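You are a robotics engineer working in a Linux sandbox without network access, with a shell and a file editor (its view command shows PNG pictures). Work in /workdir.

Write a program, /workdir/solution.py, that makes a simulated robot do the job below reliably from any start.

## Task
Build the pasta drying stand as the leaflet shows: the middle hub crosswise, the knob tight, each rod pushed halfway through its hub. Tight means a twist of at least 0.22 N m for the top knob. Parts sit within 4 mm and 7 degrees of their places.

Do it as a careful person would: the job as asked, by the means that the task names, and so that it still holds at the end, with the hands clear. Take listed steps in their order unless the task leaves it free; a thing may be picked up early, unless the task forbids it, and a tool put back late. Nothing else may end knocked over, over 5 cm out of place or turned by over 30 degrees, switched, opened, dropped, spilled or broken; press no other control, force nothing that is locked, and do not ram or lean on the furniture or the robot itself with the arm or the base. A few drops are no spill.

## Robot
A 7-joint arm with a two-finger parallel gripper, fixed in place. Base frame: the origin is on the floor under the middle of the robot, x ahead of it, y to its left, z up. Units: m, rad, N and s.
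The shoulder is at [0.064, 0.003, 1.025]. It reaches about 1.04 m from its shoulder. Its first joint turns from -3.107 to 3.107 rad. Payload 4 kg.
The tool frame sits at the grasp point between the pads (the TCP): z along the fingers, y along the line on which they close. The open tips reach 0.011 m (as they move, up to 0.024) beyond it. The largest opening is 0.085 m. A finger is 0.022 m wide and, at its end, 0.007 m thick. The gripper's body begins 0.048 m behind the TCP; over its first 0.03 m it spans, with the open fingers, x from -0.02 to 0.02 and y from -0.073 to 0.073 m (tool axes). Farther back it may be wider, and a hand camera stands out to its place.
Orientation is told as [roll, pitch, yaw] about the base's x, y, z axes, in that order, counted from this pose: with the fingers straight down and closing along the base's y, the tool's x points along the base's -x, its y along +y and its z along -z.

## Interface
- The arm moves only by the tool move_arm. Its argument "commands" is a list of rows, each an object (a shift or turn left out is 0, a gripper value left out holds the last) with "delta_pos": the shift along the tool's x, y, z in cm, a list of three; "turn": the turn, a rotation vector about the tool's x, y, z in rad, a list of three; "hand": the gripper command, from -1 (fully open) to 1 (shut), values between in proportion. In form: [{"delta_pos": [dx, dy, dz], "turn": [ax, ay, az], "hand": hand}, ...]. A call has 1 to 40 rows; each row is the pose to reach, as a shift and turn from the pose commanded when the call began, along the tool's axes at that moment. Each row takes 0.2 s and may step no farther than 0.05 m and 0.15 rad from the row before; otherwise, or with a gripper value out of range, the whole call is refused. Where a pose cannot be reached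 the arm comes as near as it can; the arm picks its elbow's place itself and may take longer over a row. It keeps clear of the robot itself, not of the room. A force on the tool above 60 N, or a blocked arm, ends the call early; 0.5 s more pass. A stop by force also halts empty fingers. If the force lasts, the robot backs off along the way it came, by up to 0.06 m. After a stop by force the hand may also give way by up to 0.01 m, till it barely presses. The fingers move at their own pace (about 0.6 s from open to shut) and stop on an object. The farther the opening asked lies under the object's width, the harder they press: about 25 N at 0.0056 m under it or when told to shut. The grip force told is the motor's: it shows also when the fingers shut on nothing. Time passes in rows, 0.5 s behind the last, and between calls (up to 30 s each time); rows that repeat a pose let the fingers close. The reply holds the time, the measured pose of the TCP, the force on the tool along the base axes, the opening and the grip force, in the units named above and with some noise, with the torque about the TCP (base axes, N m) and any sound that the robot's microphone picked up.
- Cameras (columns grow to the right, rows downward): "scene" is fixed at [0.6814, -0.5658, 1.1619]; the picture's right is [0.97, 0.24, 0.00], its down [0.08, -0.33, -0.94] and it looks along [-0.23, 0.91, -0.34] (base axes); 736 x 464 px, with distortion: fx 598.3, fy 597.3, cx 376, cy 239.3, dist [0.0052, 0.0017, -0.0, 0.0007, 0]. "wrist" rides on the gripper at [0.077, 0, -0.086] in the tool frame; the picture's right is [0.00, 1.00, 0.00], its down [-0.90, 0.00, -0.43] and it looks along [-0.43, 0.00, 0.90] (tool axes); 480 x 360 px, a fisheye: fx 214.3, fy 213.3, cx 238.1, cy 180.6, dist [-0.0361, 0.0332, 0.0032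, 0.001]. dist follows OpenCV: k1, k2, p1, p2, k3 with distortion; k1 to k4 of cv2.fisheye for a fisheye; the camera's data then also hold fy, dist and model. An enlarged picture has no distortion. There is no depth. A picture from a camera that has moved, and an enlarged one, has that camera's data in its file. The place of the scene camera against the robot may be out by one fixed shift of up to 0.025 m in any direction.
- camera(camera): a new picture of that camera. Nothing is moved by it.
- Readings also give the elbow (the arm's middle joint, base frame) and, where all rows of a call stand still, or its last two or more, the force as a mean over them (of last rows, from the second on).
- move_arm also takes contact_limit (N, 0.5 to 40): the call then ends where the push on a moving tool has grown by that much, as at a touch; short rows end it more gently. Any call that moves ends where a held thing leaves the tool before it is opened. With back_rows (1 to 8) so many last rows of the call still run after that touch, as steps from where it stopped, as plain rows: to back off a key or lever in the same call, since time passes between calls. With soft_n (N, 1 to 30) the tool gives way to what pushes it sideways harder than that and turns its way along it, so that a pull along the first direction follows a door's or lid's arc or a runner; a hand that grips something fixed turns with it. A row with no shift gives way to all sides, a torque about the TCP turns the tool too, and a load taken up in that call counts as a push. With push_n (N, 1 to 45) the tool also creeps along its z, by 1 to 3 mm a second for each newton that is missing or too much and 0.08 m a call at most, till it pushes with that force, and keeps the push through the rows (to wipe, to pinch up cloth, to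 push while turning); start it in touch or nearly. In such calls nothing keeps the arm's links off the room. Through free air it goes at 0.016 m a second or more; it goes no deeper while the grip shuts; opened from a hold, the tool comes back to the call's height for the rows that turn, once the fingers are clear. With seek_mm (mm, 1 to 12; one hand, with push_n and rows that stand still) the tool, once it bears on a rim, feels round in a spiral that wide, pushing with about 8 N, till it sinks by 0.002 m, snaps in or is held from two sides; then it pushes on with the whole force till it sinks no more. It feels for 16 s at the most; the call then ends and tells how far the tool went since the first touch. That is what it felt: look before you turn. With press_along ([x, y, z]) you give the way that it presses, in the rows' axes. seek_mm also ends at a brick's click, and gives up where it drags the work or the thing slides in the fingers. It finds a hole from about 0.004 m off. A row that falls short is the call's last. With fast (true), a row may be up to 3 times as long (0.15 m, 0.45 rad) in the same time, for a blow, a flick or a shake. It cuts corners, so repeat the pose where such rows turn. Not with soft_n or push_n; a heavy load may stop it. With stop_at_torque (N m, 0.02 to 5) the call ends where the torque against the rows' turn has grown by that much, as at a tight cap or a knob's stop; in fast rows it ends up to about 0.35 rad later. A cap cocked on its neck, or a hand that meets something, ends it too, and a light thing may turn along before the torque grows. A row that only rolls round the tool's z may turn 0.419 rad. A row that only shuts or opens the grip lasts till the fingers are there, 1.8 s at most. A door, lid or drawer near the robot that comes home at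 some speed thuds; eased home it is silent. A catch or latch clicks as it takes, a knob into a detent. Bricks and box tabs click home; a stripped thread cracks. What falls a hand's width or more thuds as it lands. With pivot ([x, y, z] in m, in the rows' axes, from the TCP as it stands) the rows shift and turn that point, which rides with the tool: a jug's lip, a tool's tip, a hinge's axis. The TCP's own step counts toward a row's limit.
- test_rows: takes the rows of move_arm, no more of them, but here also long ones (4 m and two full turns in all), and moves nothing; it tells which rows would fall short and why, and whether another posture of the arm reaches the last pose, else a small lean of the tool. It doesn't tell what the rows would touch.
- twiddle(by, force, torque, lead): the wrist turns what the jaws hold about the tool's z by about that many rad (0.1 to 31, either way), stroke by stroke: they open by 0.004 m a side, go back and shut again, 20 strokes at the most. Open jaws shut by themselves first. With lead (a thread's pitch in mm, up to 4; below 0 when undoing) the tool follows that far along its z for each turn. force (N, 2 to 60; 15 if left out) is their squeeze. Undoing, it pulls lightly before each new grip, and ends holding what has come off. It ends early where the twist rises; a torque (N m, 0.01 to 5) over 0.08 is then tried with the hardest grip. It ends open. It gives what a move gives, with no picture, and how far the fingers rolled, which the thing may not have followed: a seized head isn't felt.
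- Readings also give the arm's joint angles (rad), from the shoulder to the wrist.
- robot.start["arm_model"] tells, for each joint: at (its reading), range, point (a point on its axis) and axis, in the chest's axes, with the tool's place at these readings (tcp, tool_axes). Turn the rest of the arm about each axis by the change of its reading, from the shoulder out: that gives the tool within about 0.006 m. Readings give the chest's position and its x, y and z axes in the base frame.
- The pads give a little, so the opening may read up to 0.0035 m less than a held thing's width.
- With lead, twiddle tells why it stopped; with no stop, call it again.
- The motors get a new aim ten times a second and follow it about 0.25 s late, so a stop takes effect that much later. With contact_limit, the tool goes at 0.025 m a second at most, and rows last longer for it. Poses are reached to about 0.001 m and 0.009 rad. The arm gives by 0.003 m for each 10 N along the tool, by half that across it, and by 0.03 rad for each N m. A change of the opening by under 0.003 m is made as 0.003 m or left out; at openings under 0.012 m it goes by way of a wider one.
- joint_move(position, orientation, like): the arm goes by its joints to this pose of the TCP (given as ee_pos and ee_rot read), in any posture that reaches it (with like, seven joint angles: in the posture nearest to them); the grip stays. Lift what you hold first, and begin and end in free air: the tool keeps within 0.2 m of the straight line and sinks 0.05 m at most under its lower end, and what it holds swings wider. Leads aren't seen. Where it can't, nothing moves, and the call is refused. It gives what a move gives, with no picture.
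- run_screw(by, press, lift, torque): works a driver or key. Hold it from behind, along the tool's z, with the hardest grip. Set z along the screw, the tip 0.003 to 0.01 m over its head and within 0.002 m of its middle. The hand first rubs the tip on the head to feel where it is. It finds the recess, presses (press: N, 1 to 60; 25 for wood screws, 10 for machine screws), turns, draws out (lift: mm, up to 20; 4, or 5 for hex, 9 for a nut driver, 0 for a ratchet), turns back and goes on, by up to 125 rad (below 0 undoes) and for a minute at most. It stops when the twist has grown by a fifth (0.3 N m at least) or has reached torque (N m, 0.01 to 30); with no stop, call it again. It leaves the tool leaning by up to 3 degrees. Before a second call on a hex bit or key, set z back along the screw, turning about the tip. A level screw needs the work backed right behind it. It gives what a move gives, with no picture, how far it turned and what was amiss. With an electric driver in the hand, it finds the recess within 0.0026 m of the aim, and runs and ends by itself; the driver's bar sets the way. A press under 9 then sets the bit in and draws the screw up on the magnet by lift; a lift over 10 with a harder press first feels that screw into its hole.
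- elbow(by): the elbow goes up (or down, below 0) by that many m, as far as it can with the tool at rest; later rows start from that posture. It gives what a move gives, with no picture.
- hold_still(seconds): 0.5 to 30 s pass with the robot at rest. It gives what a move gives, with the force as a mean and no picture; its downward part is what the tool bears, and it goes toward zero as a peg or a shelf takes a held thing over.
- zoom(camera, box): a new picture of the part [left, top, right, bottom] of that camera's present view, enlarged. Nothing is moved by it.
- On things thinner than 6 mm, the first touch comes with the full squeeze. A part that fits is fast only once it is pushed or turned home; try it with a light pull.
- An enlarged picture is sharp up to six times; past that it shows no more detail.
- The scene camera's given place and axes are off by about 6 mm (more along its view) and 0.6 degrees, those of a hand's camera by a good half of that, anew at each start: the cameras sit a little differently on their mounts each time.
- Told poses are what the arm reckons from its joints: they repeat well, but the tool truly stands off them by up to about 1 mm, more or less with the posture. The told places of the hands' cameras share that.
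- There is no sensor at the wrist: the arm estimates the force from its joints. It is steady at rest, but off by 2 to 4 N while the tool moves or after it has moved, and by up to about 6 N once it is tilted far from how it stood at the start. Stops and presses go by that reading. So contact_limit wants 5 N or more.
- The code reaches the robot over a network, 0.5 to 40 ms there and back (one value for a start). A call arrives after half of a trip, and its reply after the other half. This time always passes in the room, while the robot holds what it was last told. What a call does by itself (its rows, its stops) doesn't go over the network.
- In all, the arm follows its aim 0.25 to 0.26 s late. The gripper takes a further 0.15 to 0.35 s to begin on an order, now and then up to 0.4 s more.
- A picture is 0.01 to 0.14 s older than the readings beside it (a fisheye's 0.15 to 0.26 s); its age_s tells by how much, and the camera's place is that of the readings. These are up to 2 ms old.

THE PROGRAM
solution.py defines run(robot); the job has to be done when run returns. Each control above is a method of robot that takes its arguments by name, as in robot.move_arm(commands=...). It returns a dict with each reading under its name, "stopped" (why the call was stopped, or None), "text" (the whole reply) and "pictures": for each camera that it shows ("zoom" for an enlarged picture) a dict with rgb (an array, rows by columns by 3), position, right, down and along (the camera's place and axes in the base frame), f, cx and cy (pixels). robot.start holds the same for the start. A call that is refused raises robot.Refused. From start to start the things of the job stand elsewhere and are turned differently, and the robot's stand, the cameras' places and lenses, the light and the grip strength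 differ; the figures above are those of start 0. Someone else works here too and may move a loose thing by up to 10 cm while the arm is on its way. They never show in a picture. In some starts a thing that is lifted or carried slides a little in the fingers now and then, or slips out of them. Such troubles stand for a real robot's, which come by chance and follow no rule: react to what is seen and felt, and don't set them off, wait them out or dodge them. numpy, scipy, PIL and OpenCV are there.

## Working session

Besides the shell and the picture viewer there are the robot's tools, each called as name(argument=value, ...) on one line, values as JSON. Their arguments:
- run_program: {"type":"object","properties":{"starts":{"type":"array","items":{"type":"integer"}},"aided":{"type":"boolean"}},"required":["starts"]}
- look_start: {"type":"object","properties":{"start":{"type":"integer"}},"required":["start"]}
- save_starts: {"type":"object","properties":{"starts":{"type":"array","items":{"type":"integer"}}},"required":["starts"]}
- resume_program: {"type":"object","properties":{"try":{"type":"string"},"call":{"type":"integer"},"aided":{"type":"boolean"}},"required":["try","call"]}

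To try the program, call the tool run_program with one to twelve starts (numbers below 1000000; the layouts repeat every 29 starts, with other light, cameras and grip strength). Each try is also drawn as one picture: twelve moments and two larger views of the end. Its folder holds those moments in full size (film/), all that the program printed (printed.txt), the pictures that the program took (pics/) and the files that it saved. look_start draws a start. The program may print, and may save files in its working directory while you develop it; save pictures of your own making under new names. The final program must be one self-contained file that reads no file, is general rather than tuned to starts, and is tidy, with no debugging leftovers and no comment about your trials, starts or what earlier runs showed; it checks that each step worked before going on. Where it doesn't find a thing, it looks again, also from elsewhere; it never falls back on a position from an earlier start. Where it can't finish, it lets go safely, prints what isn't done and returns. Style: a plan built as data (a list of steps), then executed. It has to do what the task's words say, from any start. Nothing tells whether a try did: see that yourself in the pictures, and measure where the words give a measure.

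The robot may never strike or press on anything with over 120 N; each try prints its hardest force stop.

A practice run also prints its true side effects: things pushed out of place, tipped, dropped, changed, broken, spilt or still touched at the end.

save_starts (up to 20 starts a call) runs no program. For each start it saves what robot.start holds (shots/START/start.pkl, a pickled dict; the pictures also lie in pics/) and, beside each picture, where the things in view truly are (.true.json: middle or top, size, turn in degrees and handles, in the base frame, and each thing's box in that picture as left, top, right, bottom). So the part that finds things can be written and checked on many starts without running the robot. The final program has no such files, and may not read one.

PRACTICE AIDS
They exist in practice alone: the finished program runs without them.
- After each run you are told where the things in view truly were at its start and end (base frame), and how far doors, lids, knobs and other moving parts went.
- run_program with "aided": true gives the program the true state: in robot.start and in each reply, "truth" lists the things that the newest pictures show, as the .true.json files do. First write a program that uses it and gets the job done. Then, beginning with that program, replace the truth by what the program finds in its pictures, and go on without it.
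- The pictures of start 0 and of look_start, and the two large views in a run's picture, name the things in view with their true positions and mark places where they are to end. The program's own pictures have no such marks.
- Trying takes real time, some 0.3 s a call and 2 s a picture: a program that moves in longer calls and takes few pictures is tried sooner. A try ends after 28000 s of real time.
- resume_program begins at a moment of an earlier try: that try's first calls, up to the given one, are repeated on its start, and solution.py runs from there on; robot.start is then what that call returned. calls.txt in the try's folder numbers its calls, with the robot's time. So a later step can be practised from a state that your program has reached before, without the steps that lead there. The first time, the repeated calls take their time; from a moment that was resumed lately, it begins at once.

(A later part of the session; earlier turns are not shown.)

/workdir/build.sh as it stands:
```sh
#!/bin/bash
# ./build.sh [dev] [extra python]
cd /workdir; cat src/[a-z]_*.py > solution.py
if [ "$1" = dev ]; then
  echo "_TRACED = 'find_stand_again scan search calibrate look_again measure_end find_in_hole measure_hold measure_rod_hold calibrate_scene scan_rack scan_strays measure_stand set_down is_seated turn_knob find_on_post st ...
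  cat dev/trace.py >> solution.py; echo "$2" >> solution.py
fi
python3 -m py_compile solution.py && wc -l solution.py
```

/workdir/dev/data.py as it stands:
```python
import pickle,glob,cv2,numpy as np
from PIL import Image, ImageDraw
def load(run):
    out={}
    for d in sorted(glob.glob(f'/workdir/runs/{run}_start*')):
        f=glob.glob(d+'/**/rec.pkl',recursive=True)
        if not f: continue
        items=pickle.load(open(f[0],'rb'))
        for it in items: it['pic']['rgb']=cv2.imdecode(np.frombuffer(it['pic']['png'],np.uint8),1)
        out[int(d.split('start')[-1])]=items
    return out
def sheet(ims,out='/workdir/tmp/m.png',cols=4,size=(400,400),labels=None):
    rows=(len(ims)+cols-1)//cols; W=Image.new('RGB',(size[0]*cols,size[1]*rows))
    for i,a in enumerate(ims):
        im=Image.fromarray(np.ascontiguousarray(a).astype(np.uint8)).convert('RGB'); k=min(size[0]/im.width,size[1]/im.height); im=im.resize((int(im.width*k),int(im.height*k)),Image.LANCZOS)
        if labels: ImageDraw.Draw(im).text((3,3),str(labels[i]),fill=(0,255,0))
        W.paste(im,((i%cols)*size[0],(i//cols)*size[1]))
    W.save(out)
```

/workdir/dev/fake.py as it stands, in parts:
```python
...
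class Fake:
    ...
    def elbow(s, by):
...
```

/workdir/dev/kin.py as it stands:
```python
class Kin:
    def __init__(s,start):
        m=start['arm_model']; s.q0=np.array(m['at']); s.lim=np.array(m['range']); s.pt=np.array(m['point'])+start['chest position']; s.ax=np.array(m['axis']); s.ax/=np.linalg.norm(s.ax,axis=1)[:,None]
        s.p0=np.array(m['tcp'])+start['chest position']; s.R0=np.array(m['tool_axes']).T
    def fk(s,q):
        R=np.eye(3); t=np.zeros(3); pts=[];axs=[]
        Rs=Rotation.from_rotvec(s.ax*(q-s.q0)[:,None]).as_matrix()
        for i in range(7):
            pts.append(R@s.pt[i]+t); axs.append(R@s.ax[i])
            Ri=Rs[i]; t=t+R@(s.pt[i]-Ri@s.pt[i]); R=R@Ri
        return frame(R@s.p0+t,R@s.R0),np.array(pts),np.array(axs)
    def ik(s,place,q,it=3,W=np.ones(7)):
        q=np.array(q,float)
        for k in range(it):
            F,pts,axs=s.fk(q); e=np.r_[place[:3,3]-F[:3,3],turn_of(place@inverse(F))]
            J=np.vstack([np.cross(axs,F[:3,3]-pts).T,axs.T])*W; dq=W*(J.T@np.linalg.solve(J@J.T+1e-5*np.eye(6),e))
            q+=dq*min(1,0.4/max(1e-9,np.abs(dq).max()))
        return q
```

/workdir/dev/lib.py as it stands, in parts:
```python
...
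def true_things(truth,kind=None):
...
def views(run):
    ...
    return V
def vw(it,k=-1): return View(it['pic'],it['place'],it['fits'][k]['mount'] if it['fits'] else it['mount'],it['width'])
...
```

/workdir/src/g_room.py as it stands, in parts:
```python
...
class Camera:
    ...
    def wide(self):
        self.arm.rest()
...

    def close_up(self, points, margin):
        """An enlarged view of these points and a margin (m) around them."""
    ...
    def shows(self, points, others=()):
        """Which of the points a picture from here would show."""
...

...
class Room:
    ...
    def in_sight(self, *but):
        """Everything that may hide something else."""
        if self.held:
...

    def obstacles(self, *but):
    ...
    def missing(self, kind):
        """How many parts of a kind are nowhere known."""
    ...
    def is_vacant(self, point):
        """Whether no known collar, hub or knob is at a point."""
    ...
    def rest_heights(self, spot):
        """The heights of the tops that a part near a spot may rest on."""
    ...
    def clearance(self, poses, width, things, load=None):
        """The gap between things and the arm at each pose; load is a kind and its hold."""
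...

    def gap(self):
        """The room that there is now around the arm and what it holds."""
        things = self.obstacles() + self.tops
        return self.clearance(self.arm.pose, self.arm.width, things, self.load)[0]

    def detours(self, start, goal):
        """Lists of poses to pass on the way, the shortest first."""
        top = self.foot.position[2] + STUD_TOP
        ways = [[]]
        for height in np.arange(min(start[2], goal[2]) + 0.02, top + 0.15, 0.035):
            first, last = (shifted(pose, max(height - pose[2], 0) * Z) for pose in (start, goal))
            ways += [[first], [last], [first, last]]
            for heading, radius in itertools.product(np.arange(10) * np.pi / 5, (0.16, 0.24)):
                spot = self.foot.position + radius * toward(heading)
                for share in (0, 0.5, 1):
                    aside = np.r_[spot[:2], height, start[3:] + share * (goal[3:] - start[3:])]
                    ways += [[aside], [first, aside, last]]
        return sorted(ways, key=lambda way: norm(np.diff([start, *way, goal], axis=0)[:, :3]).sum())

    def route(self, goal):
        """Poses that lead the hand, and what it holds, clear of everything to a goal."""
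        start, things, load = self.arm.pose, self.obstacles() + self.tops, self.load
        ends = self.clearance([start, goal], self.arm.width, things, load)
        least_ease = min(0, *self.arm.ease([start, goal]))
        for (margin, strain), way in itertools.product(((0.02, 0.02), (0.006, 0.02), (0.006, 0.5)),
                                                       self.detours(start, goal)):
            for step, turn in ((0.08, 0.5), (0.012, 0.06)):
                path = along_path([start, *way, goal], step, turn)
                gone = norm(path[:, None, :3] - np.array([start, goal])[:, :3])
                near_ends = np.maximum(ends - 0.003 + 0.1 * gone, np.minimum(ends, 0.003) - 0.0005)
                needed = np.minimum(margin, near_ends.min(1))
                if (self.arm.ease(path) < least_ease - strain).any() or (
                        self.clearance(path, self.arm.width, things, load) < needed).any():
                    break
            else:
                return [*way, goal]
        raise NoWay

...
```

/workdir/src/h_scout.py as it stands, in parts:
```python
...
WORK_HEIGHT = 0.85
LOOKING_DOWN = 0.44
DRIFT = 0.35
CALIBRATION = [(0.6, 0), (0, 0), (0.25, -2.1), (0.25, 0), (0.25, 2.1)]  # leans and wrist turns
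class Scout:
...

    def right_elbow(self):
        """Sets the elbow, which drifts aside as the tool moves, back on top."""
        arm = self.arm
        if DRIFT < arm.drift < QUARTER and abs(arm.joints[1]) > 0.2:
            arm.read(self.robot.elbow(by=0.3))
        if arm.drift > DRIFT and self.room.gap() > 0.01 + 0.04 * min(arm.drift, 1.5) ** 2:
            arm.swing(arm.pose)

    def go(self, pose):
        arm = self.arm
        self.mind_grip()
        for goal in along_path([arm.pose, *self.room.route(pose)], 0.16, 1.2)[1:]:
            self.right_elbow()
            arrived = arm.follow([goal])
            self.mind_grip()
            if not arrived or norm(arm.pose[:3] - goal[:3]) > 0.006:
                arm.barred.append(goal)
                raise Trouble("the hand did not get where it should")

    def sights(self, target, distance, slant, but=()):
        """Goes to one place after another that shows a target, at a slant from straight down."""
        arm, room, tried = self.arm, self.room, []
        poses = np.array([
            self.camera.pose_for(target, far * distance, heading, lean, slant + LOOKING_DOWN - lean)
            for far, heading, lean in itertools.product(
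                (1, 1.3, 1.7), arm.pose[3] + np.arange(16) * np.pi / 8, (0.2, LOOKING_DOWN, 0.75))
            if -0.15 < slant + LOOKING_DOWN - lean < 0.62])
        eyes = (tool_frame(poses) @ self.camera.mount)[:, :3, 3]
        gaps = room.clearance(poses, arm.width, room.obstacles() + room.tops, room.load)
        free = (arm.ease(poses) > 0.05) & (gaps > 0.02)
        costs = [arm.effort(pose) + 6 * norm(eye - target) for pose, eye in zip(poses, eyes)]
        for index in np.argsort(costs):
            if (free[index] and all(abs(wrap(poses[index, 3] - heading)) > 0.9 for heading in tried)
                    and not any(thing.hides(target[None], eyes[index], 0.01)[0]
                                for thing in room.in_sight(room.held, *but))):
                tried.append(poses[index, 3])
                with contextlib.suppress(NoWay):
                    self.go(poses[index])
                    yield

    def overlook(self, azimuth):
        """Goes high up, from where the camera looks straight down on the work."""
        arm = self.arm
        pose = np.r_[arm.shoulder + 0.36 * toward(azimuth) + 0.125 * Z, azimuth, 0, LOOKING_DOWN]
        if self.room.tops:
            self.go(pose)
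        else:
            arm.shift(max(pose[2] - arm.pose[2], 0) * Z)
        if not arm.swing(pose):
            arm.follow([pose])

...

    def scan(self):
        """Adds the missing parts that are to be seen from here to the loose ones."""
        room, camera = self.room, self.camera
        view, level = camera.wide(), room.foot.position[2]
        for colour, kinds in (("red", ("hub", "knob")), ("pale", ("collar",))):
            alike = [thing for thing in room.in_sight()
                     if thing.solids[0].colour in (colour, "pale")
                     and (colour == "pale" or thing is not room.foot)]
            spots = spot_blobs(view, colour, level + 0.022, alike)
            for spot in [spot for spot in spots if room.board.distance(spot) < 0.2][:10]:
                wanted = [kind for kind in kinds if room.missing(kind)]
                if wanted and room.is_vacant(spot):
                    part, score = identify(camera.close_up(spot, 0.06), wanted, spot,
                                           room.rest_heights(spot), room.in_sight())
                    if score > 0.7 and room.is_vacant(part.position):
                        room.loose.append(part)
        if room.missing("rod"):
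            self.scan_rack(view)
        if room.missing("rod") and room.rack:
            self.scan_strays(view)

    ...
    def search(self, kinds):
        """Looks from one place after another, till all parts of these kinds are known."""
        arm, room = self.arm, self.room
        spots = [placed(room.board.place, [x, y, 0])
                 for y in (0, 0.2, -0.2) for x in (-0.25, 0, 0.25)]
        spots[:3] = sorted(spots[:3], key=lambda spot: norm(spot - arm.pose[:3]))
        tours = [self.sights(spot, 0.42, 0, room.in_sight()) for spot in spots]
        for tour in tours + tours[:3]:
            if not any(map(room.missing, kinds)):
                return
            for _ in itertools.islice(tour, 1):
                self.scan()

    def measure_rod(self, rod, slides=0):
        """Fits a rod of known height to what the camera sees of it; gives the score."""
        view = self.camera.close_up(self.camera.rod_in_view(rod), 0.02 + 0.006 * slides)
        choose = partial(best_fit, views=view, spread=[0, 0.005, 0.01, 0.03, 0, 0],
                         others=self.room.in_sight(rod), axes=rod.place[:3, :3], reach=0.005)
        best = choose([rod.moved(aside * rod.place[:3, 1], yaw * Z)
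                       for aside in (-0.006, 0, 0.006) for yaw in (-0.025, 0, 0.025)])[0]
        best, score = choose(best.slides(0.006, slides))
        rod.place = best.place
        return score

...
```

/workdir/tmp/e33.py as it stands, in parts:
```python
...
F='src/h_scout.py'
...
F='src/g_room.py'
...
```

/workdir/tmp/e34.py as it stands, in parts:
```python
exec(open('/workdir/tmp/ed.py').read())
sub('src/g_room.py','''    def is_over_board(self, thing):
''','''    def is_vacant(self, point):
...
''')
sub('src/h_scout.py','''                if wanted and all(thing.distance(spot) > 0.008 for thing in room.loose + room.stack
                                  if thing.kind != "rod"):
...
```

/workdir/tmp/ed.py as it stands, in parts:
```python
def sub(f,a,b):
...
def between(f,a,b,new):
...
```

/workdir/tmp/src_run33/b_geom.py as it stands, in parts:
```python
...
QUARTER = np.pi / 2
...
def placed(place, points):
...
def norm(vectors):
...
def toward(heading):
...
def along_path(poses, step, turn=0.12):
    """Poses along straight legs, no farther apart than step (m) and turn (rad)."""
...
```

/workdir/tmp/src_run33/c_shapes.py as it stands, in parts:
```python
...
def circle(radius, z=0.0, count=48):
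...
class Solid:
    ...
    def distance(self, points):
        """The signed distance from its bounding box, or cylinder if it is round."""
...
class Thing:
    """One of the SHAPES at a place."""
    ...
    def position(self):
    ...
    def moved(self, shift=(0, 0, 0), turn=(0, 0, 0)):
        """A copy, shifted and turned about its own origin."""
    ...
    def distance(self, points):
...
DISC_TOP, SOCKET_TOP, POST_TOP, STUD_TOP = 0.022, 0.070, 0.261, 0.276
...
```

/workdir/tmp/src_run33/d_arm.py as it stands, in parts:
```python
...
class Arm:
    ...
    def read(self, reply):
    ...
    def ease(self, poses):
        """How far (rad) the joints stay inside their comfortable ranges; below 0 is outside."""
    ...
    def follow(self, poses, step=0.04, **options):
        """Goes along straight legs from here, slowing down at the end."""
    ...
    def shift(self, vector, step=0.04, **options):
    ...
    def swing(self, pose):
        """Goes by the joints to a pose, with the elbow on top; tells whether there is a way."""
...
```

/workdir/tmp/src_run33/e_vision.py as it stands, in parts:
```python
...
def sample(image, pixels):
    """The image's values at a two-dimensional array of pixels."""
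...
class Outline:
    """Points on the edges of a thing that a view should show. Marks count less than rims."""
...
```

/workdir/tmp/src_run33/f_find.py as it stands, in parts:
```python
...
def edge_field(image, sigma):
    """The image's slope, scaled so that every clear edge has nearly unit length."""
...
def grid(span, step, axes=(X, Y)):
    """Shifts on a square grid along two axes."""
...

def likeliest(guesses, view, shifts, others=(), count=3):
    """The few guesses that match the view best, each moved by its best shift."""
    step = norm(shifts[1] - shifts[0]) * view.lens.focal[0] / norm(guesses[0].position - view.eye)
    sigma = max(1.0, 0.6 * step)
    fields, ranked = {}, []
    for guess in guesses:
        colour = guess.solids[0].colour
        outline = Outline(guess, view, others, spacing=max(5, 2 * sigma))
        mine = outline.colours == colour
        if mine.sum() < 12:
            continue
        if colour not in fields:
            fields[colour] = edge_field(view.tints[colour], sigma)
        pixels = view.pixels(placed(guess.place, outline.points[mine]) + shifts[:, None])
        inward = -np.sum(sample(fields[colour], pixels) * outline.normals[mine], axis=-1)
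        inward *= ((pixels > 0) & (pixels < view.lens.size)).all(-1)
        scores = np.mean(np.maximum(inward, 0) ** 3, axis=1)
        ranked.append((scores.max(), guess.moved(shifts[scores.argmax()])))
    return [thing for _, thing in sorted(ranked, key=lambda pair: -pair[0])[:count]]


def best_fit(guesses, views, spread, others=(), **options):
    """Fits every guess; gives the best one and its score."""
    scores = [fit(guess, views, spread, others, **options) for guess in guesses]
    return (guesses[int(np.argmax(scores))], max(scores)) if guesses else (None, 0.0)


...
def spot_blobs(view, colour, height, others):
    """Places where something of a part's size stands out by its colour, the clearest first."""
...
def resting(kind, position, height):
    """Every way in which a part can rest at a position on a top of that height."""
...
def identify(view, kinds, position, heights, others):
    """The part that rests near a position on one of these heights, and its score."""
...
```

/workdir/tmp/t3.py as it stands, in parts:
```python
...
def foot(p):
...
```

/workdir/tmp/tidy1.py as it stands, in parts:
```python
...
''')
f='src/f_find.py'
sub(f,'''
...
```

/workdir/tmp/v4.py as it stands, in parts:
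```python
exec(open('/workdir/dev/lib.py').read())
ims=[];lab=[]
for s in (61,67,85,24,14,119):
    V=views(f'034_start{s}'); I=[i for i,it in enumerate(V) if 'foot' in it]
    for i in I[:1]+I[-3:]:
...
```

View /workdir/tmp/m.png

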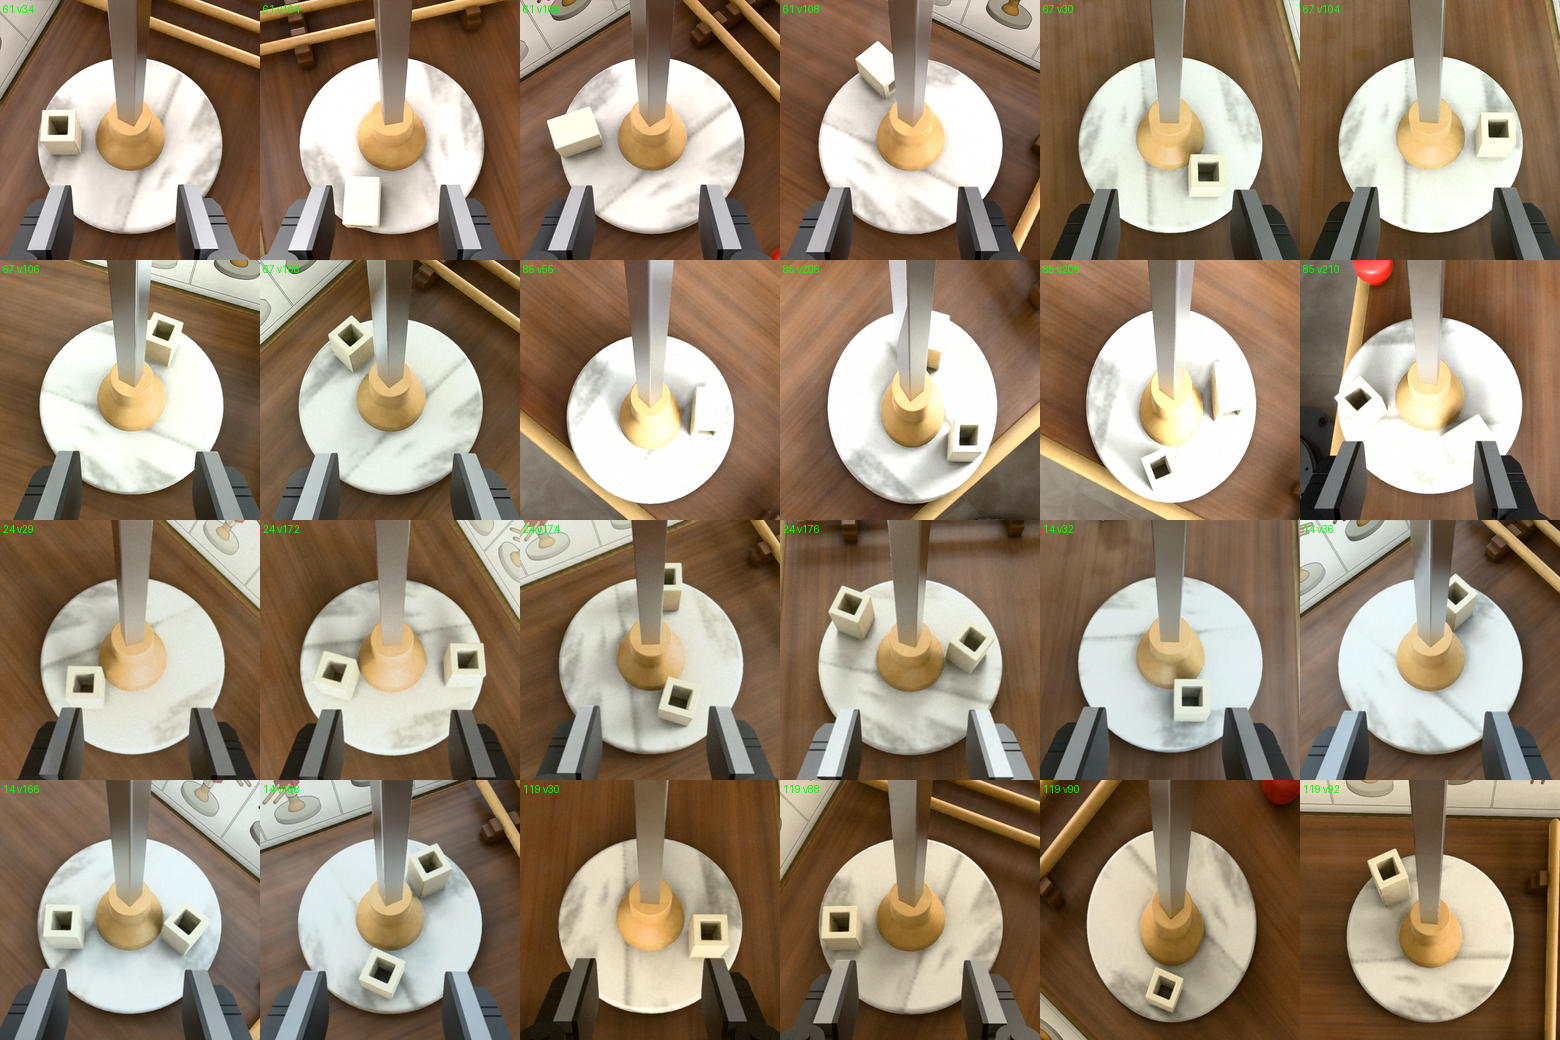

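```bash
cd /workdir && awk '($1>=308 && $1<=322) || ($1>=676 && $1<=701)' runs/034_start14/q.txt | cut -c1-330; sed -n 486,510p runs/034_start14/log.txt | cut -c1-150
```

```text
309 move_arm 6 [0.3259, 0.2812, 1.0442] [0.176, -0.209, -0.344, 2.325, -0.913, 0.468, 1.155] [-0.3, -3.4, 0.2] 0.0404 []
310 move_arm 6 [0.2805, 0.3972, 0.9552] [1.454, 0.293, -0.037, 2.173, 1.236, 0.705, -2.094] [2.7, -4.6, 1.5] 0.0404 []
314 move_arm 5 [0.3269, 0.2809, 1.0452] [1.264, -0.124, 0.042, 2.265, 0.942, 0.672, -1.492] [0.9, -3.6, 0.2] 0.0404 []
315 move_arm 11 [0.3954, 0.3385, 0.9994] [2.545, -0.904, 1.508, 2.012, 0.691, 0.625, 0.351] [-0.6, -4.6, 3.5] 0.0404 []
316 elbow 0 [0.3954, 0.3386, 0.9995] [2.988, -0.319, 2.567, 2.002, -0.815, 0.742, 1.78] [1.4, -4.2, -0.2] 0.0404 ['out of reach, approached as far as the arm can: row 1']
317 move_arm 11 [0.4508, 0.3807, 0.9664] [3.06, -1.222, 1.703, 1.117, 0.456, 1.517, 1.457] [0.4, -4.2, 1.2] 0.0404 ['out of reach, approached as far as the arm can: row 8 (row 8: joint 1 at its end (1 is at the shoulder); short by 0.004 m and 0.052 rad)']
318 move_arm 4 [0.4861, 0.3098, 1.0172] [2.991, -1.094, 1.689, 1.038, 0.503, 1.686, 1.494] [-1.7, -3.4, 1.0] 0.0404 []
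319 joint_move 0 [0.4857, 0.3101, 1.0171] [0.326, 0.749, -0.038, 1.012, -0.478, 1.691, 2.122] [-2.0, -4.4, 1.9] 0.0404 []
320 move_arm 4 [0.5222, 0.2374, 1.067] [0.26, 0.703, -0.005, 0.866, -0.368, 1.829, 2.154] [0.2, -3.7, 0.6] 0.0404 []
676 move_arm 1 [0.1965, 0.5008, 0.781] [1.606, 0.86, 0.18, 1.529, 0.269, 0.859, -1.991] [-0.5, -4.3, 1.7] 0.026 []
677 move_arm 4 [0.1964, 0.5007, 0.8256] [1.604, 0.785, 0.178, 1.506, 0.264, 0.951, -1.96] [2.7, -3.0, 1.1] 0.026 []
678 move_arm 8 [0.2607, 0.3906, 0.9018] [1.527, 0.354, 0.202, 2.103, 0.688, 0.517, -1.559] [0.5, -3.1, 0.4] 0.026 []
679 move_arm 8 [0.3258, 0.2817, 0.9785] [-0.634, 0.639, -1.82, 2.318, 1.215, 0.646, -0.883] [0.4, -3.2, -0.7] 0.026 []
680 move_arm 8 [0.3781, 0.3428, 0.8975] [-0.419, 1.312, -1.635, 2.023, 1.187, 0.787, 0.18] [-0.2, -3.6, 2.6] 0.026 []
681 move_arm 8 [0.4349, 0.4, 0.8324] [-0.066, 1.682, -1.744, 1.208, 0.89, 1.429, 1.325] [0.2, -13.1, 24.2] 0.026 []
684 move_arm 5 [0.3644, 0.3061, 0.8389] [-0.36, 1.567, -1.684, 1.794, 1.009, 1.199, 0.874] [-0.1, -2.5, 1.7] 0.026 []
687 move_arm 4 [0.2903, 0.3701, 0.8337] [-0.202, 1.522, -1.625, 1.936, 1.115, 0.998, 0.614] [-0.4, -4.7, 1.9] 0.026 []
688 move_arm 4 [0.2148, 0.4343, 0.8279] [0.014, 1.459, -1.545, 2.007, 1.271, 0.815, 0.312] [-0.2, -4.1, 1.3] 0.026 []
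689 elbow 0 [0.2152, 0.4343, 0.8281] [0.316, 0.822, -0.674, 2.016, -0.614, 0.407, 2.014] [-0.7, -4.2, 1.5] 0.026 ['out of reach, approached as far as the arm can: row 1']
690 joint_move 0 [0.2145, 0.4346, 0.828] [0.738, 0.691, -0.051, 2.032, -1.176, 0.744, 2.492] [-1.7, -4.1, 1.1] 0.026 []
691 move_arm 5 [0.2413, 0.5407, 0.8085] [1.089, 0.756, 0.117, 1.756, -1.045, 0.609, 1.906] [-0.8, -3.0, 1.0] 0.026 []
692 move_arm 12 [0.2409, 0.5411, 0.7783] [1.054, 0.817, 0.061, 1.763, -1.103, 0.545, 1.99] [-1.4, -3.2, 4.7] 0.026 []
693 move_arm 1 [0.2409, 0.5411, 0.7783] [1.052, 0.817, 0.059, 1.763, -1.103, 0.545, 1.99] [-1.1, -3.3, 3.9] 0.0404 []
694 move_arm 4 [0.2536, 0.5167, 0.8266] [1.047, 0.702, 0.127, 1.796, -1.019, 0.642, 1.925] [-1.1, -2.6, 1.2] 0.0404 []
695 move_arm 5 [0.2601, 0.4414, 0.9343] [1.211, 0.337, 0.351, 2.009, -0.857, 0.618, 1.44] [0.2, -2.2, 1.8] 0.0404 []
696 elbow 0 [0.2601, 0.4418, 0.9339] [1.211, 0.339, 0.351, 2.007, -0.855, 0.62, 1.438] [-0.2, -2.0, 2.1] 0.0404 ['out of reach, approached as far as the arm can: row 1']
697 joint_move 0 [0.2599, 0.4417, 0.9341] [0.916, 0.333, -0.028, 1.997, -0.66, 0.529, 1.26] [0.9, -4.7, 1.5] 0.0404 []
698 move_arm 5 [0.2654, 0.3665, 1.0421] [1.061, -0.003, 0.122, 1.99, -0.239, 0.731, 0.517] [1.5, -2.7, 2.5] 0.0404 []
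699 move_arm 5 [0.272, 0.2907, 1.1492] [0.981, -0.211, 0.035, 1.805, 0.009, 1.103, -0.003] [1.0, -2.0, 0.8] 0.0404 []
700 joint_move 0 [0.2716, 0.2918, 1.1502] [0.983, -0.208, 0.033, 1.799, 0.01, 1.107, -0.007] [0.4, -2.5, 1.2] 0.0404 []
701 move_arm 1 [0.2716, 0.2918, 1.15] [0.983, -0.208, 0.033, 1.799, 0.01, 1.107, -0.007] [0.4, -2.5, 0.9] 0.0852 []
 723.6 #673    go [179 507 832] [-18   0  20]
 724.7 #674    close_on collar [196 501 781] [-18   0  20] w 0.026 cost -0.04
 730.6 #677   go [431 403 818] [139   0  50]
 742.0 #681    TROUBLE the hand did not get where it should
 742.0 #681  carry_out ===== draw the hand clear (real 1220)
 742.0 #681   set_down 
 742.0 #681    measure_hold 
 743.0 #683    hold v423 collar 0.74 [429.  405.8 831.8] moved [ 1.2 -0.5  7.2] [-8.2 -9.6 -0.3] err [0.  0.8 2.8] tilt 21
 743.0 #683    go [240 541 814] [117   0  32]
 747.4 #684     TROUBLE the hand did not get where it should
 747.4 #684   set_down 
 747.4 #684    measure_hold 
 748.4 #686    hold v424 collar 0.93 [359.1 312.9 835.1] moved [-0.6  0.4 -1.9] [ 2.   1.6 -0. ] err [-0.9  0.9  0.1] tilt 11
 748.4 #686    go [241 541 808] [117   0  30]
 764.8 #692    release 
 767.3 #694   go [ 271  291 1150] [54  0 25]
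 776.8 #701  real 1256.425940990448
```

```bash
cd /workdir && cat > tmp/q5.py <<'E'
import glob,re
import numpy as np
for f in sorted(glob.glob('/workdir/runs/0[23]*/q.txt')):
    if int(f.split('/')[3][:3])<29: continue
    R=[]
    for l in open(f):
        a=re.findall(r'\[[^\]]*\]',l)
        try: R.append((int(l.split()[0]),l.split()[1],eval(a[0]),eval(a[1]),eval(a[2]),'short by' in l))
        except Exception: pass
    q=np.array([r[3] for r in R]); F=np.array([np.linalg.norm(r[4]) for r in R])
    big=[(r[0],r[3][1],r[3][2]) for r in R[3:] if abs(r[3][2])>1.0 and r[1]=='move_arm']
    print(f.split('/')[3],'n',len(R),'drift>1:',len(big),big[:5],'short',sum(r[5] for r in R[3:]),'Fmax %.0f'%F.max())
E
python3 tmp/q5.py | cut -c1-220
```

```text
029_start14 n 446 drift>1: 0 [] short 0 Fmax 6
029_start16 n 424 drift>1: 0 [] short 0 Fmax 4
030_start100 n 371 drift>1: 0 [] short 0 Fmax 5
030_start118 n 450 drift>1: 0 [] short 0 Fmax 5
030_start119 n 446 drift>1: 0 [] short 0 Fmax 7
030_start124 n 462 drift>1: 0 [] short 0 Fmax 6
030_start17 n 430 drift>1: 0 [] short 0 Fmax 4
030_start18 n 483 drift>1: 0 [] short 0 Fmax 4
030_start19 n 426 drift>1: 1 [(490, 0.272, 1.014)] short 0 Fmax 4
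030_start21 n 416 drift>1: 2 [(113, 0.855, -1.169), (116, 0.855, -1.168)] short 0 Fmax 5
030_start22 n 451 drift>1: 0 [] short 0 Fmax 3
030_start23 n 448 drift>1: 0 [] short 0 Fmax 4
030_start24 n 266 drift>1: 0 [] short 0 Fmax 5
030_start25 n 414 drift>1: 0 [] short 0 Fmax 4
031_start100 n 587 drift>1: 2 [(837, 0.62, -1.19), (840, 0.618, -1.187)] short 0 Fmax 6
031_start21 n 612 drift>1: 6 [(177, 0.836, 1.667), (180, 0.836, 1.667), (181, 0.836, 1.667), (182, 1.056, 1.538), (184, 0.969, 1.075)] short 0 Fmax 5
031_start24 n 739 drift>1: 10 [(902, -0.33, 1.754), (962, -0.211, 1.021), (1067, -0.522, 1.258), (1236, -0.583, 1.417), (1241, -0.065, 2.206)] short 0 Fmax 5
031_start26 n 458 drift>1: 0 [] short 0 Fmax 5
031_start28 n 475 drift>1: 1 [(759, -0.332, -1.122)] short 0 Fmax 3
031_start39 n 509 drift>1: 0 [] short 0 Fmax 5
031_start41 n 614 drift>1: 0 [] short 0 Fmax 4
031_start47 n 492 drift>1: 1 [(604, 0.188, 1.012)] short 0 Fmax 4
032_start59 n 237 drift>1: 0 [] short 0 Fmax 39
032_start61 n 186 drift>1: 0 [] short 0 Fmax 5
032_start62 n 513 drift>1: 0 [] short 0 Fmax 5
032_start65 n 46 drift>1: 0 [] short 0 Fmax 23
032_start67 n 206 drift>1: 0 [] short 0 Fmax 5
032_start68 n 92 drift>1: 0 [] short 0 Fmax 23
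032_start71 n 523 drift>1: 5 [(316, 1.358, -1.208), (317, 1.403, -1.168), (318, 1.403, -1.168), (319, 1.356, -1.234), (320, 1.356, -1.236)] short 0 Fmax 5
032_start85 n 260 drift>1: 18 [(117, -0.831, 1.604), (121, -0.874, 1.529), (343, 0.12, 1.368), (483, -0.757, 1.497), (487, -1.107, 1.705)] short 4 Fmax 16
033_start59 n 596 drift>1: 0 [] short 0 Fmax 4
033_start61 n 137 drift>1: 0 [] short 0 Fmax 5
033_start65 n 198 drift>1: 3 [(261, 0.695, 1.48), (264, 0.695, 1.484), (266, 0.799, 1.267)] short 0 Fmax 3
033_start67 n 430 drift>1: 0 [] short 0 Fmax 5
033_start68 n 465 drift>1: 1 [(343, 1.049, 1.009)] short 0 Fmax 4
033_start85 n 465 drift>1: 2 [(630, -0.401, 1.211), (633, -0.398, 1.208)] short 0 Fmax 4
034_start119 n 120 drift>1: 1 [(106, 0.524, -1.091)] short 0 Fmax 5
034_start14 n 217 drift>1: 9 [(315, -0.904, 1.508), (317, -1.222, 1.703), (318, -1.094, 1.689), (679, 0.639, -1.82), (680, 1.312, -1.635)] short 1 Fmax 28
034_start24 n 117 drift>1: 0 [] short 0 Fmax 5
034_start61 n 99 drift>1: 4 [(95, 0.286, -1.178), (222, -0.564, 1.719), (223, -0.705, 1.902), (227, -0.197, 1.117)] short 0 Fmax 5
034_start67 n 97 drift>1: 1 [(75, 0.803, -1.054)] short 0 Fmax 4
034_start85 n 111 drift>1: 0 [] short 0 Fmax 4
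```

```bash
cd /workdir && cat > tmp/v5.py <<'E'
exec(open('/workdir/dev/lib.py').read())
def likeliest2(guesses, view, shifts, others=(), count=3):
    step = norm(shifts[1] - shifts[0]) * view.lens.focal[0] / norm(guesses[0].position - view.eye)
    sigma = max(1.0, SG * step)
    field = edge_field(GAIN*view.tints["light"], sigma); ranked=[]
    for guess in guesses:
        outline = Outline(guess, view, others, spacing=max(5, 2 * sigma))
        if len(outline.points) < 12: continue
        pixels = view.pixels(placed(guess.place, outline.points) + shifts[:, None])
        inward = np.abs(np.sum(sample(field, pixels) * outline.normals, axis=-1))
        scores = np.mean(inward ** PW, axis=1)
        ranked.append((scores.max(), guess.moved(shifts[scores.argmax()])))
    return [thing for _, thing in sorted(ranked, key=lambda pair: -pair[0])[:count]]
SG,GAIN,PW=[float(a) for a in sys.argv[1:4]]
for s in (61,67,85,24,14,119):
    V=views(f'034_start{s}'); I=[i for i,it in enumerate(V) if 'foot' in it]
    for i in I[:1]+I[-3:]:
        it=V[i]; v=vw(it); foot=Thing('foot',it['foot']); T=[t for t in true_things(it['truth'],'collar') if norm((t.position-foot.position)[:2])<0.1]
        t0=time.time(); res=[]
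        for h in np.arange(8)*np.pi/4:
            spot=foot.position+0.055*toward(h)
            G=likeliest2(list(resting('collar',spot,foot.position[2]+DISC_TOP)),v,grid(0.024,0.002),[foot])
            p,sc=best_fit(G,v,[0.005,0.005,0.002,0,0,0.15],[foot])
            if p and v.shows(p.corners,[foot]).mean()>0.55: res.append((sc,min([norm(p.position-t.position) for t in T]+[1])))
        print(s,i,len(T),'true',['%.2f'%a for a,b in res if b<0.004],'false',['%.2f/%d'%(a,b*1000) for a,b in sorted(res)[::-1] if b>=0.004][:3],'%.1fs'%(time.time()-t0),flush=True)
E
python3 tmp/v5.py 0.6 1 1
```

```text
61 34 1 true ['0.93', '0.93'] false ['0.61/90', '0.38/124', '0.30/68'] 1.8s
61 104 1 true ['0.89'] false ['0.43/27', '0.38/39', '0.30/87'] 1.8s
61 106 1 true ['0.96'] false ['0.52/26', '0.30/116', '0.29/63'] 1.7s
61 108 1 true ['0.93'] false ['0.44/4', '0.36/50', '0.36/62'] 1.8s
67 30 1 true ['0.82', '0.82'] false ['0.33/94', '0.33/58', '0.26/81'] 1.8s
67 104 1 true ['0.87'] false ['0.36/4', '0.34/95', '0.34/96'] 1.7s
67 106 1 true ['0.83'] false ['0.44/6', '0.33/97', '0.29/55'] 1.7s
67 108 1 true ['0.85'] false ['0.37/28', '0.30/93', '0.24/109'] 1.7s
85 55 1 true [] false ['0.38/4', '0.31/49', '0.29/109'] 1.6s
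85 206 2 true [] false ['0.49/90', '0.48/17', '0.47/7'] 1.6s
85 208 2 true ['0.56'] false ['0.42/5', '0.35/20', '0.31/36'] 1.6s
85 210 2 true ['0.59'] false ['0.35/13', '0.30/87', '0.30/31'] 1.7s
24 29 1 true ['0.91'] false ['0.49/14', '0.37/8', '0.29/75'] 1.6s
24 172 2 true ['0.80', '0.84'] false ['0.38/18', '0.37/23', '0.37/16'] 1.7s
24 174 2 true ['0.80'] false ['0.49/11', '0.45/40', '0.42/19'] 1.7s
24 176 2 true ['0.93', '0.69'] false ['0.50/6', '0.43/21', '0.30/63'] 1.7s
14 32 1 true ['0.86', '0.86'] false ['0.34/28', '0.25/38', '0.23/87'] 1.7s
14 36 1 true ['0.87'] false ['0.31/107', '0.27/115', '0.26/41'] 1.7s
14 166 2 true ['0.80', '0.90', '0.90'] false ['0.57/5', '0.30/33', '0.26/51'] 1.7s
14 168 2 true ['0.85', '0.98', '0.98', '0.85'] false ['0.38/73', '0.27/44', '0.26/99'] 1.8s
119 30 1 true ['0.90', '0.91'] false ['0.40/81', '0.32/104', '0.27/34'] 1.6s
119 88 1 true ['0.68'] false ['0.60/96', '0.49/17', '0.40/133'] 1.7s
119 90 1 true ['0.97'] false ['0.44/12', '0.41/134', '0.32/31'] 1.5s
119 92 1 true ['0.85'] false ['0.41/58', '0.40/114', '0.33/122'] 1.6s
```

```bash
cd /workdir && cat > tmp/e35.py <<'E'
exec(open('/workdir/tmp/ed.py').read())
between('src/f_find.py','def likeliest(','def best_fit(','''def likeliest(guesses, view, shifts, others=(), count=3):
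    """The few guesses that match the view best, each moved by its best shift.

    A thing's rim is matched by its colour; a pale thing on the pale foot, by any edges.
    """
    position, colour = guesses[0].position, guesses[0].solids[0].colour
    stands_out = colour != "pale" or all(other.distance(position) > 0.025
                                         for other in others if other.kind == "foot")
    step = norm(shifts[1] - shifts[0]) * view.lens.focal[0] / norm(position - view.eye)
    sigma = max(1.0, 0.6 * step)
    field, ranked = edge_field(view.tints[colour if stands_out else "light"], sigma), []
    for guess in guesses:
        outline = Outline(guess, view, others, spacing=max(5, 2 * sigma))
        mine = (outline.colours == colour) | (not stands_out)
        if mine.sum() < 12:
            continue
        pixels = view.pixels(placed(guess.place, outline.points[mine]) + shifts[:, None])
        inward = -np.sum(sample(field, pixels) * outline.normals[mine], axis=-1)
        inward *= ((pixels > 0) & (pixels < view.lens.size)).all(-1)
        scores = np.mean(np.maximum(inward, 0) ** 3 if stands_out else np.abs(inward), axis=1)
        ranked.append((scores.max(), guess.moved(shifts[scores.argmax()])))
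    return [thing for _, thing in sorted(ranked, key=lambda pair: -pair[0])[:count]]


''')
f='src/h_scout.py'
between(f,'    def scan(self):','        if room.missing("rod"):\n','''    def scan(self, hints=()):
        """Adds the missing parts that are to be seen from here, or at hints, to the loose ones."""
        room, camera = self.room, self.camera
        view, level = camera.wide(), room.foot.position[2]
        for colour, kinds in (("red", ("hub", "knob")), ("pale", ("collar",))):
            alike = [thing for thing in room.in_sight()
                     if thing.solids[0].colour in (colour, "pale")
                     and (colour == "pale" or thing is not room.foot)]
            blobs = spot_blobs(view, colour, level + 0.022, alike)
            for spot in [*hints, *(spot for spot in blobs if room.board.distance(spot) < 0.2)][:10]:
                wanted = [kind for kind in kinds if room.missing(kind)]
                if wanted and room.is_vacant(spot):
                    part, score = identify(camera.close_up(spot, 0.06), wanted, spot,
                                           room.rest_heights(spot), room.in_sight())
                    if score > 0.7 and room.is_vacant(part.position):
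                        room.loose.append(part)
''')
between(f,'        tours = [self.sights(spot, 0.42','    def measure_rod(','''        tours = [(self.sights(spot, 0.42, 0, room.in_sight()), ()) for spot in spots]
        over_disc = room.foot.position + (DISC_TOP + 0.022) * Z
        round_foot = (self.sights(over_disc, 0.3, 0.35, room.in_sight()),
                      over_disc + circle(0.055, count=8))
        for tour, hints in tours[:3] + [round_foot] * 3 + tours[3:] + tours[:3]:
            if not any(map(room.missing, kinds)):
                return
            for _ in itertools.islice(tour, 1):
                self.scan(hints)

''')
between(f,'    def right_elbow(self):','    def go(self','''    def right_elbow(self):
        """Sets the elbow, which drifts aside as the tool moves, back on top.

        The tool swerves meanwhile; if that takes more room than there is, it is done higher up.
        """
        arm, room, here = self.arm, self.room, self.arm.pose
        if DRIFT < arm.drift < QUARTER and abs(arm.joints[1]) > 0.2:
            arm.read(self.robot.elbow(by=0.3))
        swerve = 0.01 + 0.04 * min(arm.drift, 1.5) ** 2
        if arm.drift > DRIFT and room.gaps(arm.pose)[0] > swerve:
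            arm.swing(arm.pose)
        elif arm.drift > 3 * DRIFT:
            high = np.r_[here[:2], arm.shoulder[2] + OVERHEAD, here[3:]]
            gaps = room.gaps(along_path([here, high], 0.012))
            if gaps.min() > 0.005 and gaps[-1] > swerve and arm.ease(high)[0] > -0.2:
                arm.follow([high])
                arm.swing(high)
                arm.follow([here])

''')
sub(f,'+ 0.125 * Z, azimuth, 0, LOOKING_DOWN]','+ OVERHEAD * Z, azimuth, 0, LOOKING_DOWN]')
sub(f,'''LOOKING_DOWN = 0.44
''','''OVERHEAD = 0.125
LOOKING_DOWN = 0.44
''')
sub(f,'''        gaps = room.clearance(poses, arm.width, room.obstacles() + room.tops, room.load)
        free = (arm.ease(poses) > 0.05) & (gaps > 0.02)
''','''        free = (arm.ease(poses) > 0.05) & (room.gaps(poses) > 0.02)
''')
f='src/g_room.py'
between(f,'    def gap(self):','    def detours','''    def gaps(self, poses):
        """The room around the arm, with its present opening and load, at each pose."""
        return self.clearance(poses, self.arm.width, self.obstacles() + self.tops, self.load)

''')
sub(f,'''        start, things, load = self.arm.pose, self.obstacles() + self.tops, self.load
        ends = self.clearance([start, goal], self.arm.width, things, load)
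        least_ease''','''        start = self.arm.pose
        ends = self.gaps([start, goal])
        least_ease''')
sub(f,'''                if (self.arm.ease(path) < least_ease - strain).any() or (
                        self.clearance(path, self.arm.width, things, load) < needed).any():
''','''                is_strained = self.arm.ease(path).min() < least_ease - strain
                if is_strained or (self.gaps(path) < needed).any():
''')
E
python3 tmp/e35.py && grep -n "likeliest(" src/*.py && ./build.sh && awk 'length > 100 {print FILENAME":"FNR": "$0}' src/*.py; cat > tmp/v6.py <<'E'
exec(open('/workdir/dev/lib.py').read())
for s in (61,67,24,119):
    V=views(f'034_start{s}'); I=[i for i,it in enumerate(V) if 'foot' in it]
    for i in I[-3:]:
        it=V[i]; v=vw(it); foot=Thing('foot',it['foot']); T=[t for t in true_things(it['truth'],'collar') if norm((t.position-foot.position)[:2])<0.1]
        t0=time.time(); res=[]
        for spot in foot.position+0.044*Z+circle(0.055,count=8):
            p,sc=identify(v,['collar'],spot,[foot.position[2],foot.position[2]+DISC_TOP],[foot])
            if p: res.append((sc,min([norm(p.position-t.position) for t in T]+[1])))
        print(s,i,len(T),'true',['%.2f'%a for a,b in res if b<0.004],'false',['%.2f/%d'%(a,b*1000) for a,b in sorted(res)[::-1] if b>=0.004][:3],'%.1fs'%(time.time()-t0),flush=True)
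E
python3 tmp/v6.py;  python3 dev/fake.py 13 | tail
```

```text
src/f_find.py:17:def likeliest(guesses, view, shifts, others=(), count=3):
src/f_find.py:94:    return best_fit(likeliest(guesses, view, grid(0.24, 0.012), [foot]), view,
src/f_find.py:103:    board, score = choose(likeliest(guesses, view, grid(0.12, 0.012), others), reach=0.02)
src/f_find.py:138:        guesses += likeliest([guess for kind in kinds for guess in resting(kind, seen_at, height)],
src/h_scout.py:134:        for seen in likeliest([room.foot], view, grid(0.048, 0.003, view.place[:3, :2].T)):
src/h_scout.py:289:            foot, score = best_fit(likeliest([room.foot], view, grid(0.13, 0.005), others), view,
1998 solution.py
61 104 1 true ['0.88', '0.89'] false ['0.48/29', '0.39/140', '0.33/141'] 4.2s
61 106 1 true ['0.96', '0.96'] false ['0.31/145', '0.28/104', '0.00/125'] 4.4s
61 108 1 true ['0.93', '0.90'] false ['0.47/149', '0.41/75', '0.35/45'] 4.1s
67 104 1 true ['0.87', '0.57'] false ['0.37/24', '0.35/96', '0.32/97'] 4.8s
67 106 1 true ['0.83', '0.83'] false ['0.30/103', '0.00/148', '0.00/119'] 2.5s
67 108 1 true ['0.85'] false ['0.35/61', '0.23/97', '0.00/145'] 4.9s
24 172 2 true ['0.80', '0.81'] false ['0.40/66', '0.35/22', '0.00/74'] 5.5s
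24 174 2 true ['0.00', '0.80'] false ['0.58/5', '0.45/40', '0.36/79'] 6.3s
24 176 2 true ['0.93', '0.93', '0.69'] false ['0.52/5', '0.38/9', '0.19/17'] 4.6s
119 88 1 true ['0.67'] false ['0.49/17', '0.44/27', '0.32/137'] 5.2s
119 90 1 true ['0.97'] false ['0.62/9', '0.40/134', '0.32/84'] 4.6s
119 92 1 true ['0.86'] false ['0.40/58', '0.39/114', '0.36/43'] 5.4sTraceback (most recent call last):
  File "/workdir/dev/fake.py", line 79, in <module>
    ok = all(j.carry_out(step) or print('FAILED', step.what) for step in PLAN)
  File "/workdir/dev/fake.py", line 79, in <genexpr>
    ok = all(j.carry_out(step) or print('FAILED', step.what) for step in PLAN)
             ~~~~~~~~~~~^^^^^^
  File "<string>", line 1965, in carry_out
  File "<string>", line 1635, in survey
  File "/workdir/dev/fake.py", line 54, in find_stand
    if s.arm.ease(pose)[0] > 0: s.go(pose)
                                ~~~~^^^^^^
  File "<string>", line 1143, in go
  File "<string>", line 1130, in right_elbow
  File "<string>", line 407, in swing
  File "/workdir/dev/fake.py", line 28, in joint_move
    s.swings.append('%.1f:%d/%d' % (s.q[2], 1000*d, 1000*min(9, s.job.room.gap() if s.job.room.foot else 9))); s.q = q
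                                                                ^^^^^^^^^^^^^^
AttributeError: 'Room' object has no attribute 'gap'. Did you mean: 'gaps'?
```

```bash
cd /workdir && sed -i 's/s.job.room.gap()/s.job.room.gaps(s.job.arm.pose)[0]/' dev/fake.py && python3 dev/fake.py 13 27 | tail && cp -r src tmp/src_run35 && ./build.sh dev
```

```text
13 True 1628 15s q3 0.55 lim 0.13 short 0 el 8 -0.4:3/55 0.4:3/60 0.4:7/74 -0.2:0/85 0.4:4/28 0.3:1/85 
27 True 1766 31s q3 0.91 lim 0.06 short 0 el 17 -0.4:1/50 0.6:4/79 0.4:6/83 0.6:1/48 0.4:7/90 -0.1:0/86 0.4:0/44 0.4:5/43 -0.8:1/36 0.5:1/29 -0.4:4/91 0.4:5/42 -0.4:4/37 0.4:0/28 0.4:1/50 0.5:1/61 -0.8:34/82 
2087 solution.py
```

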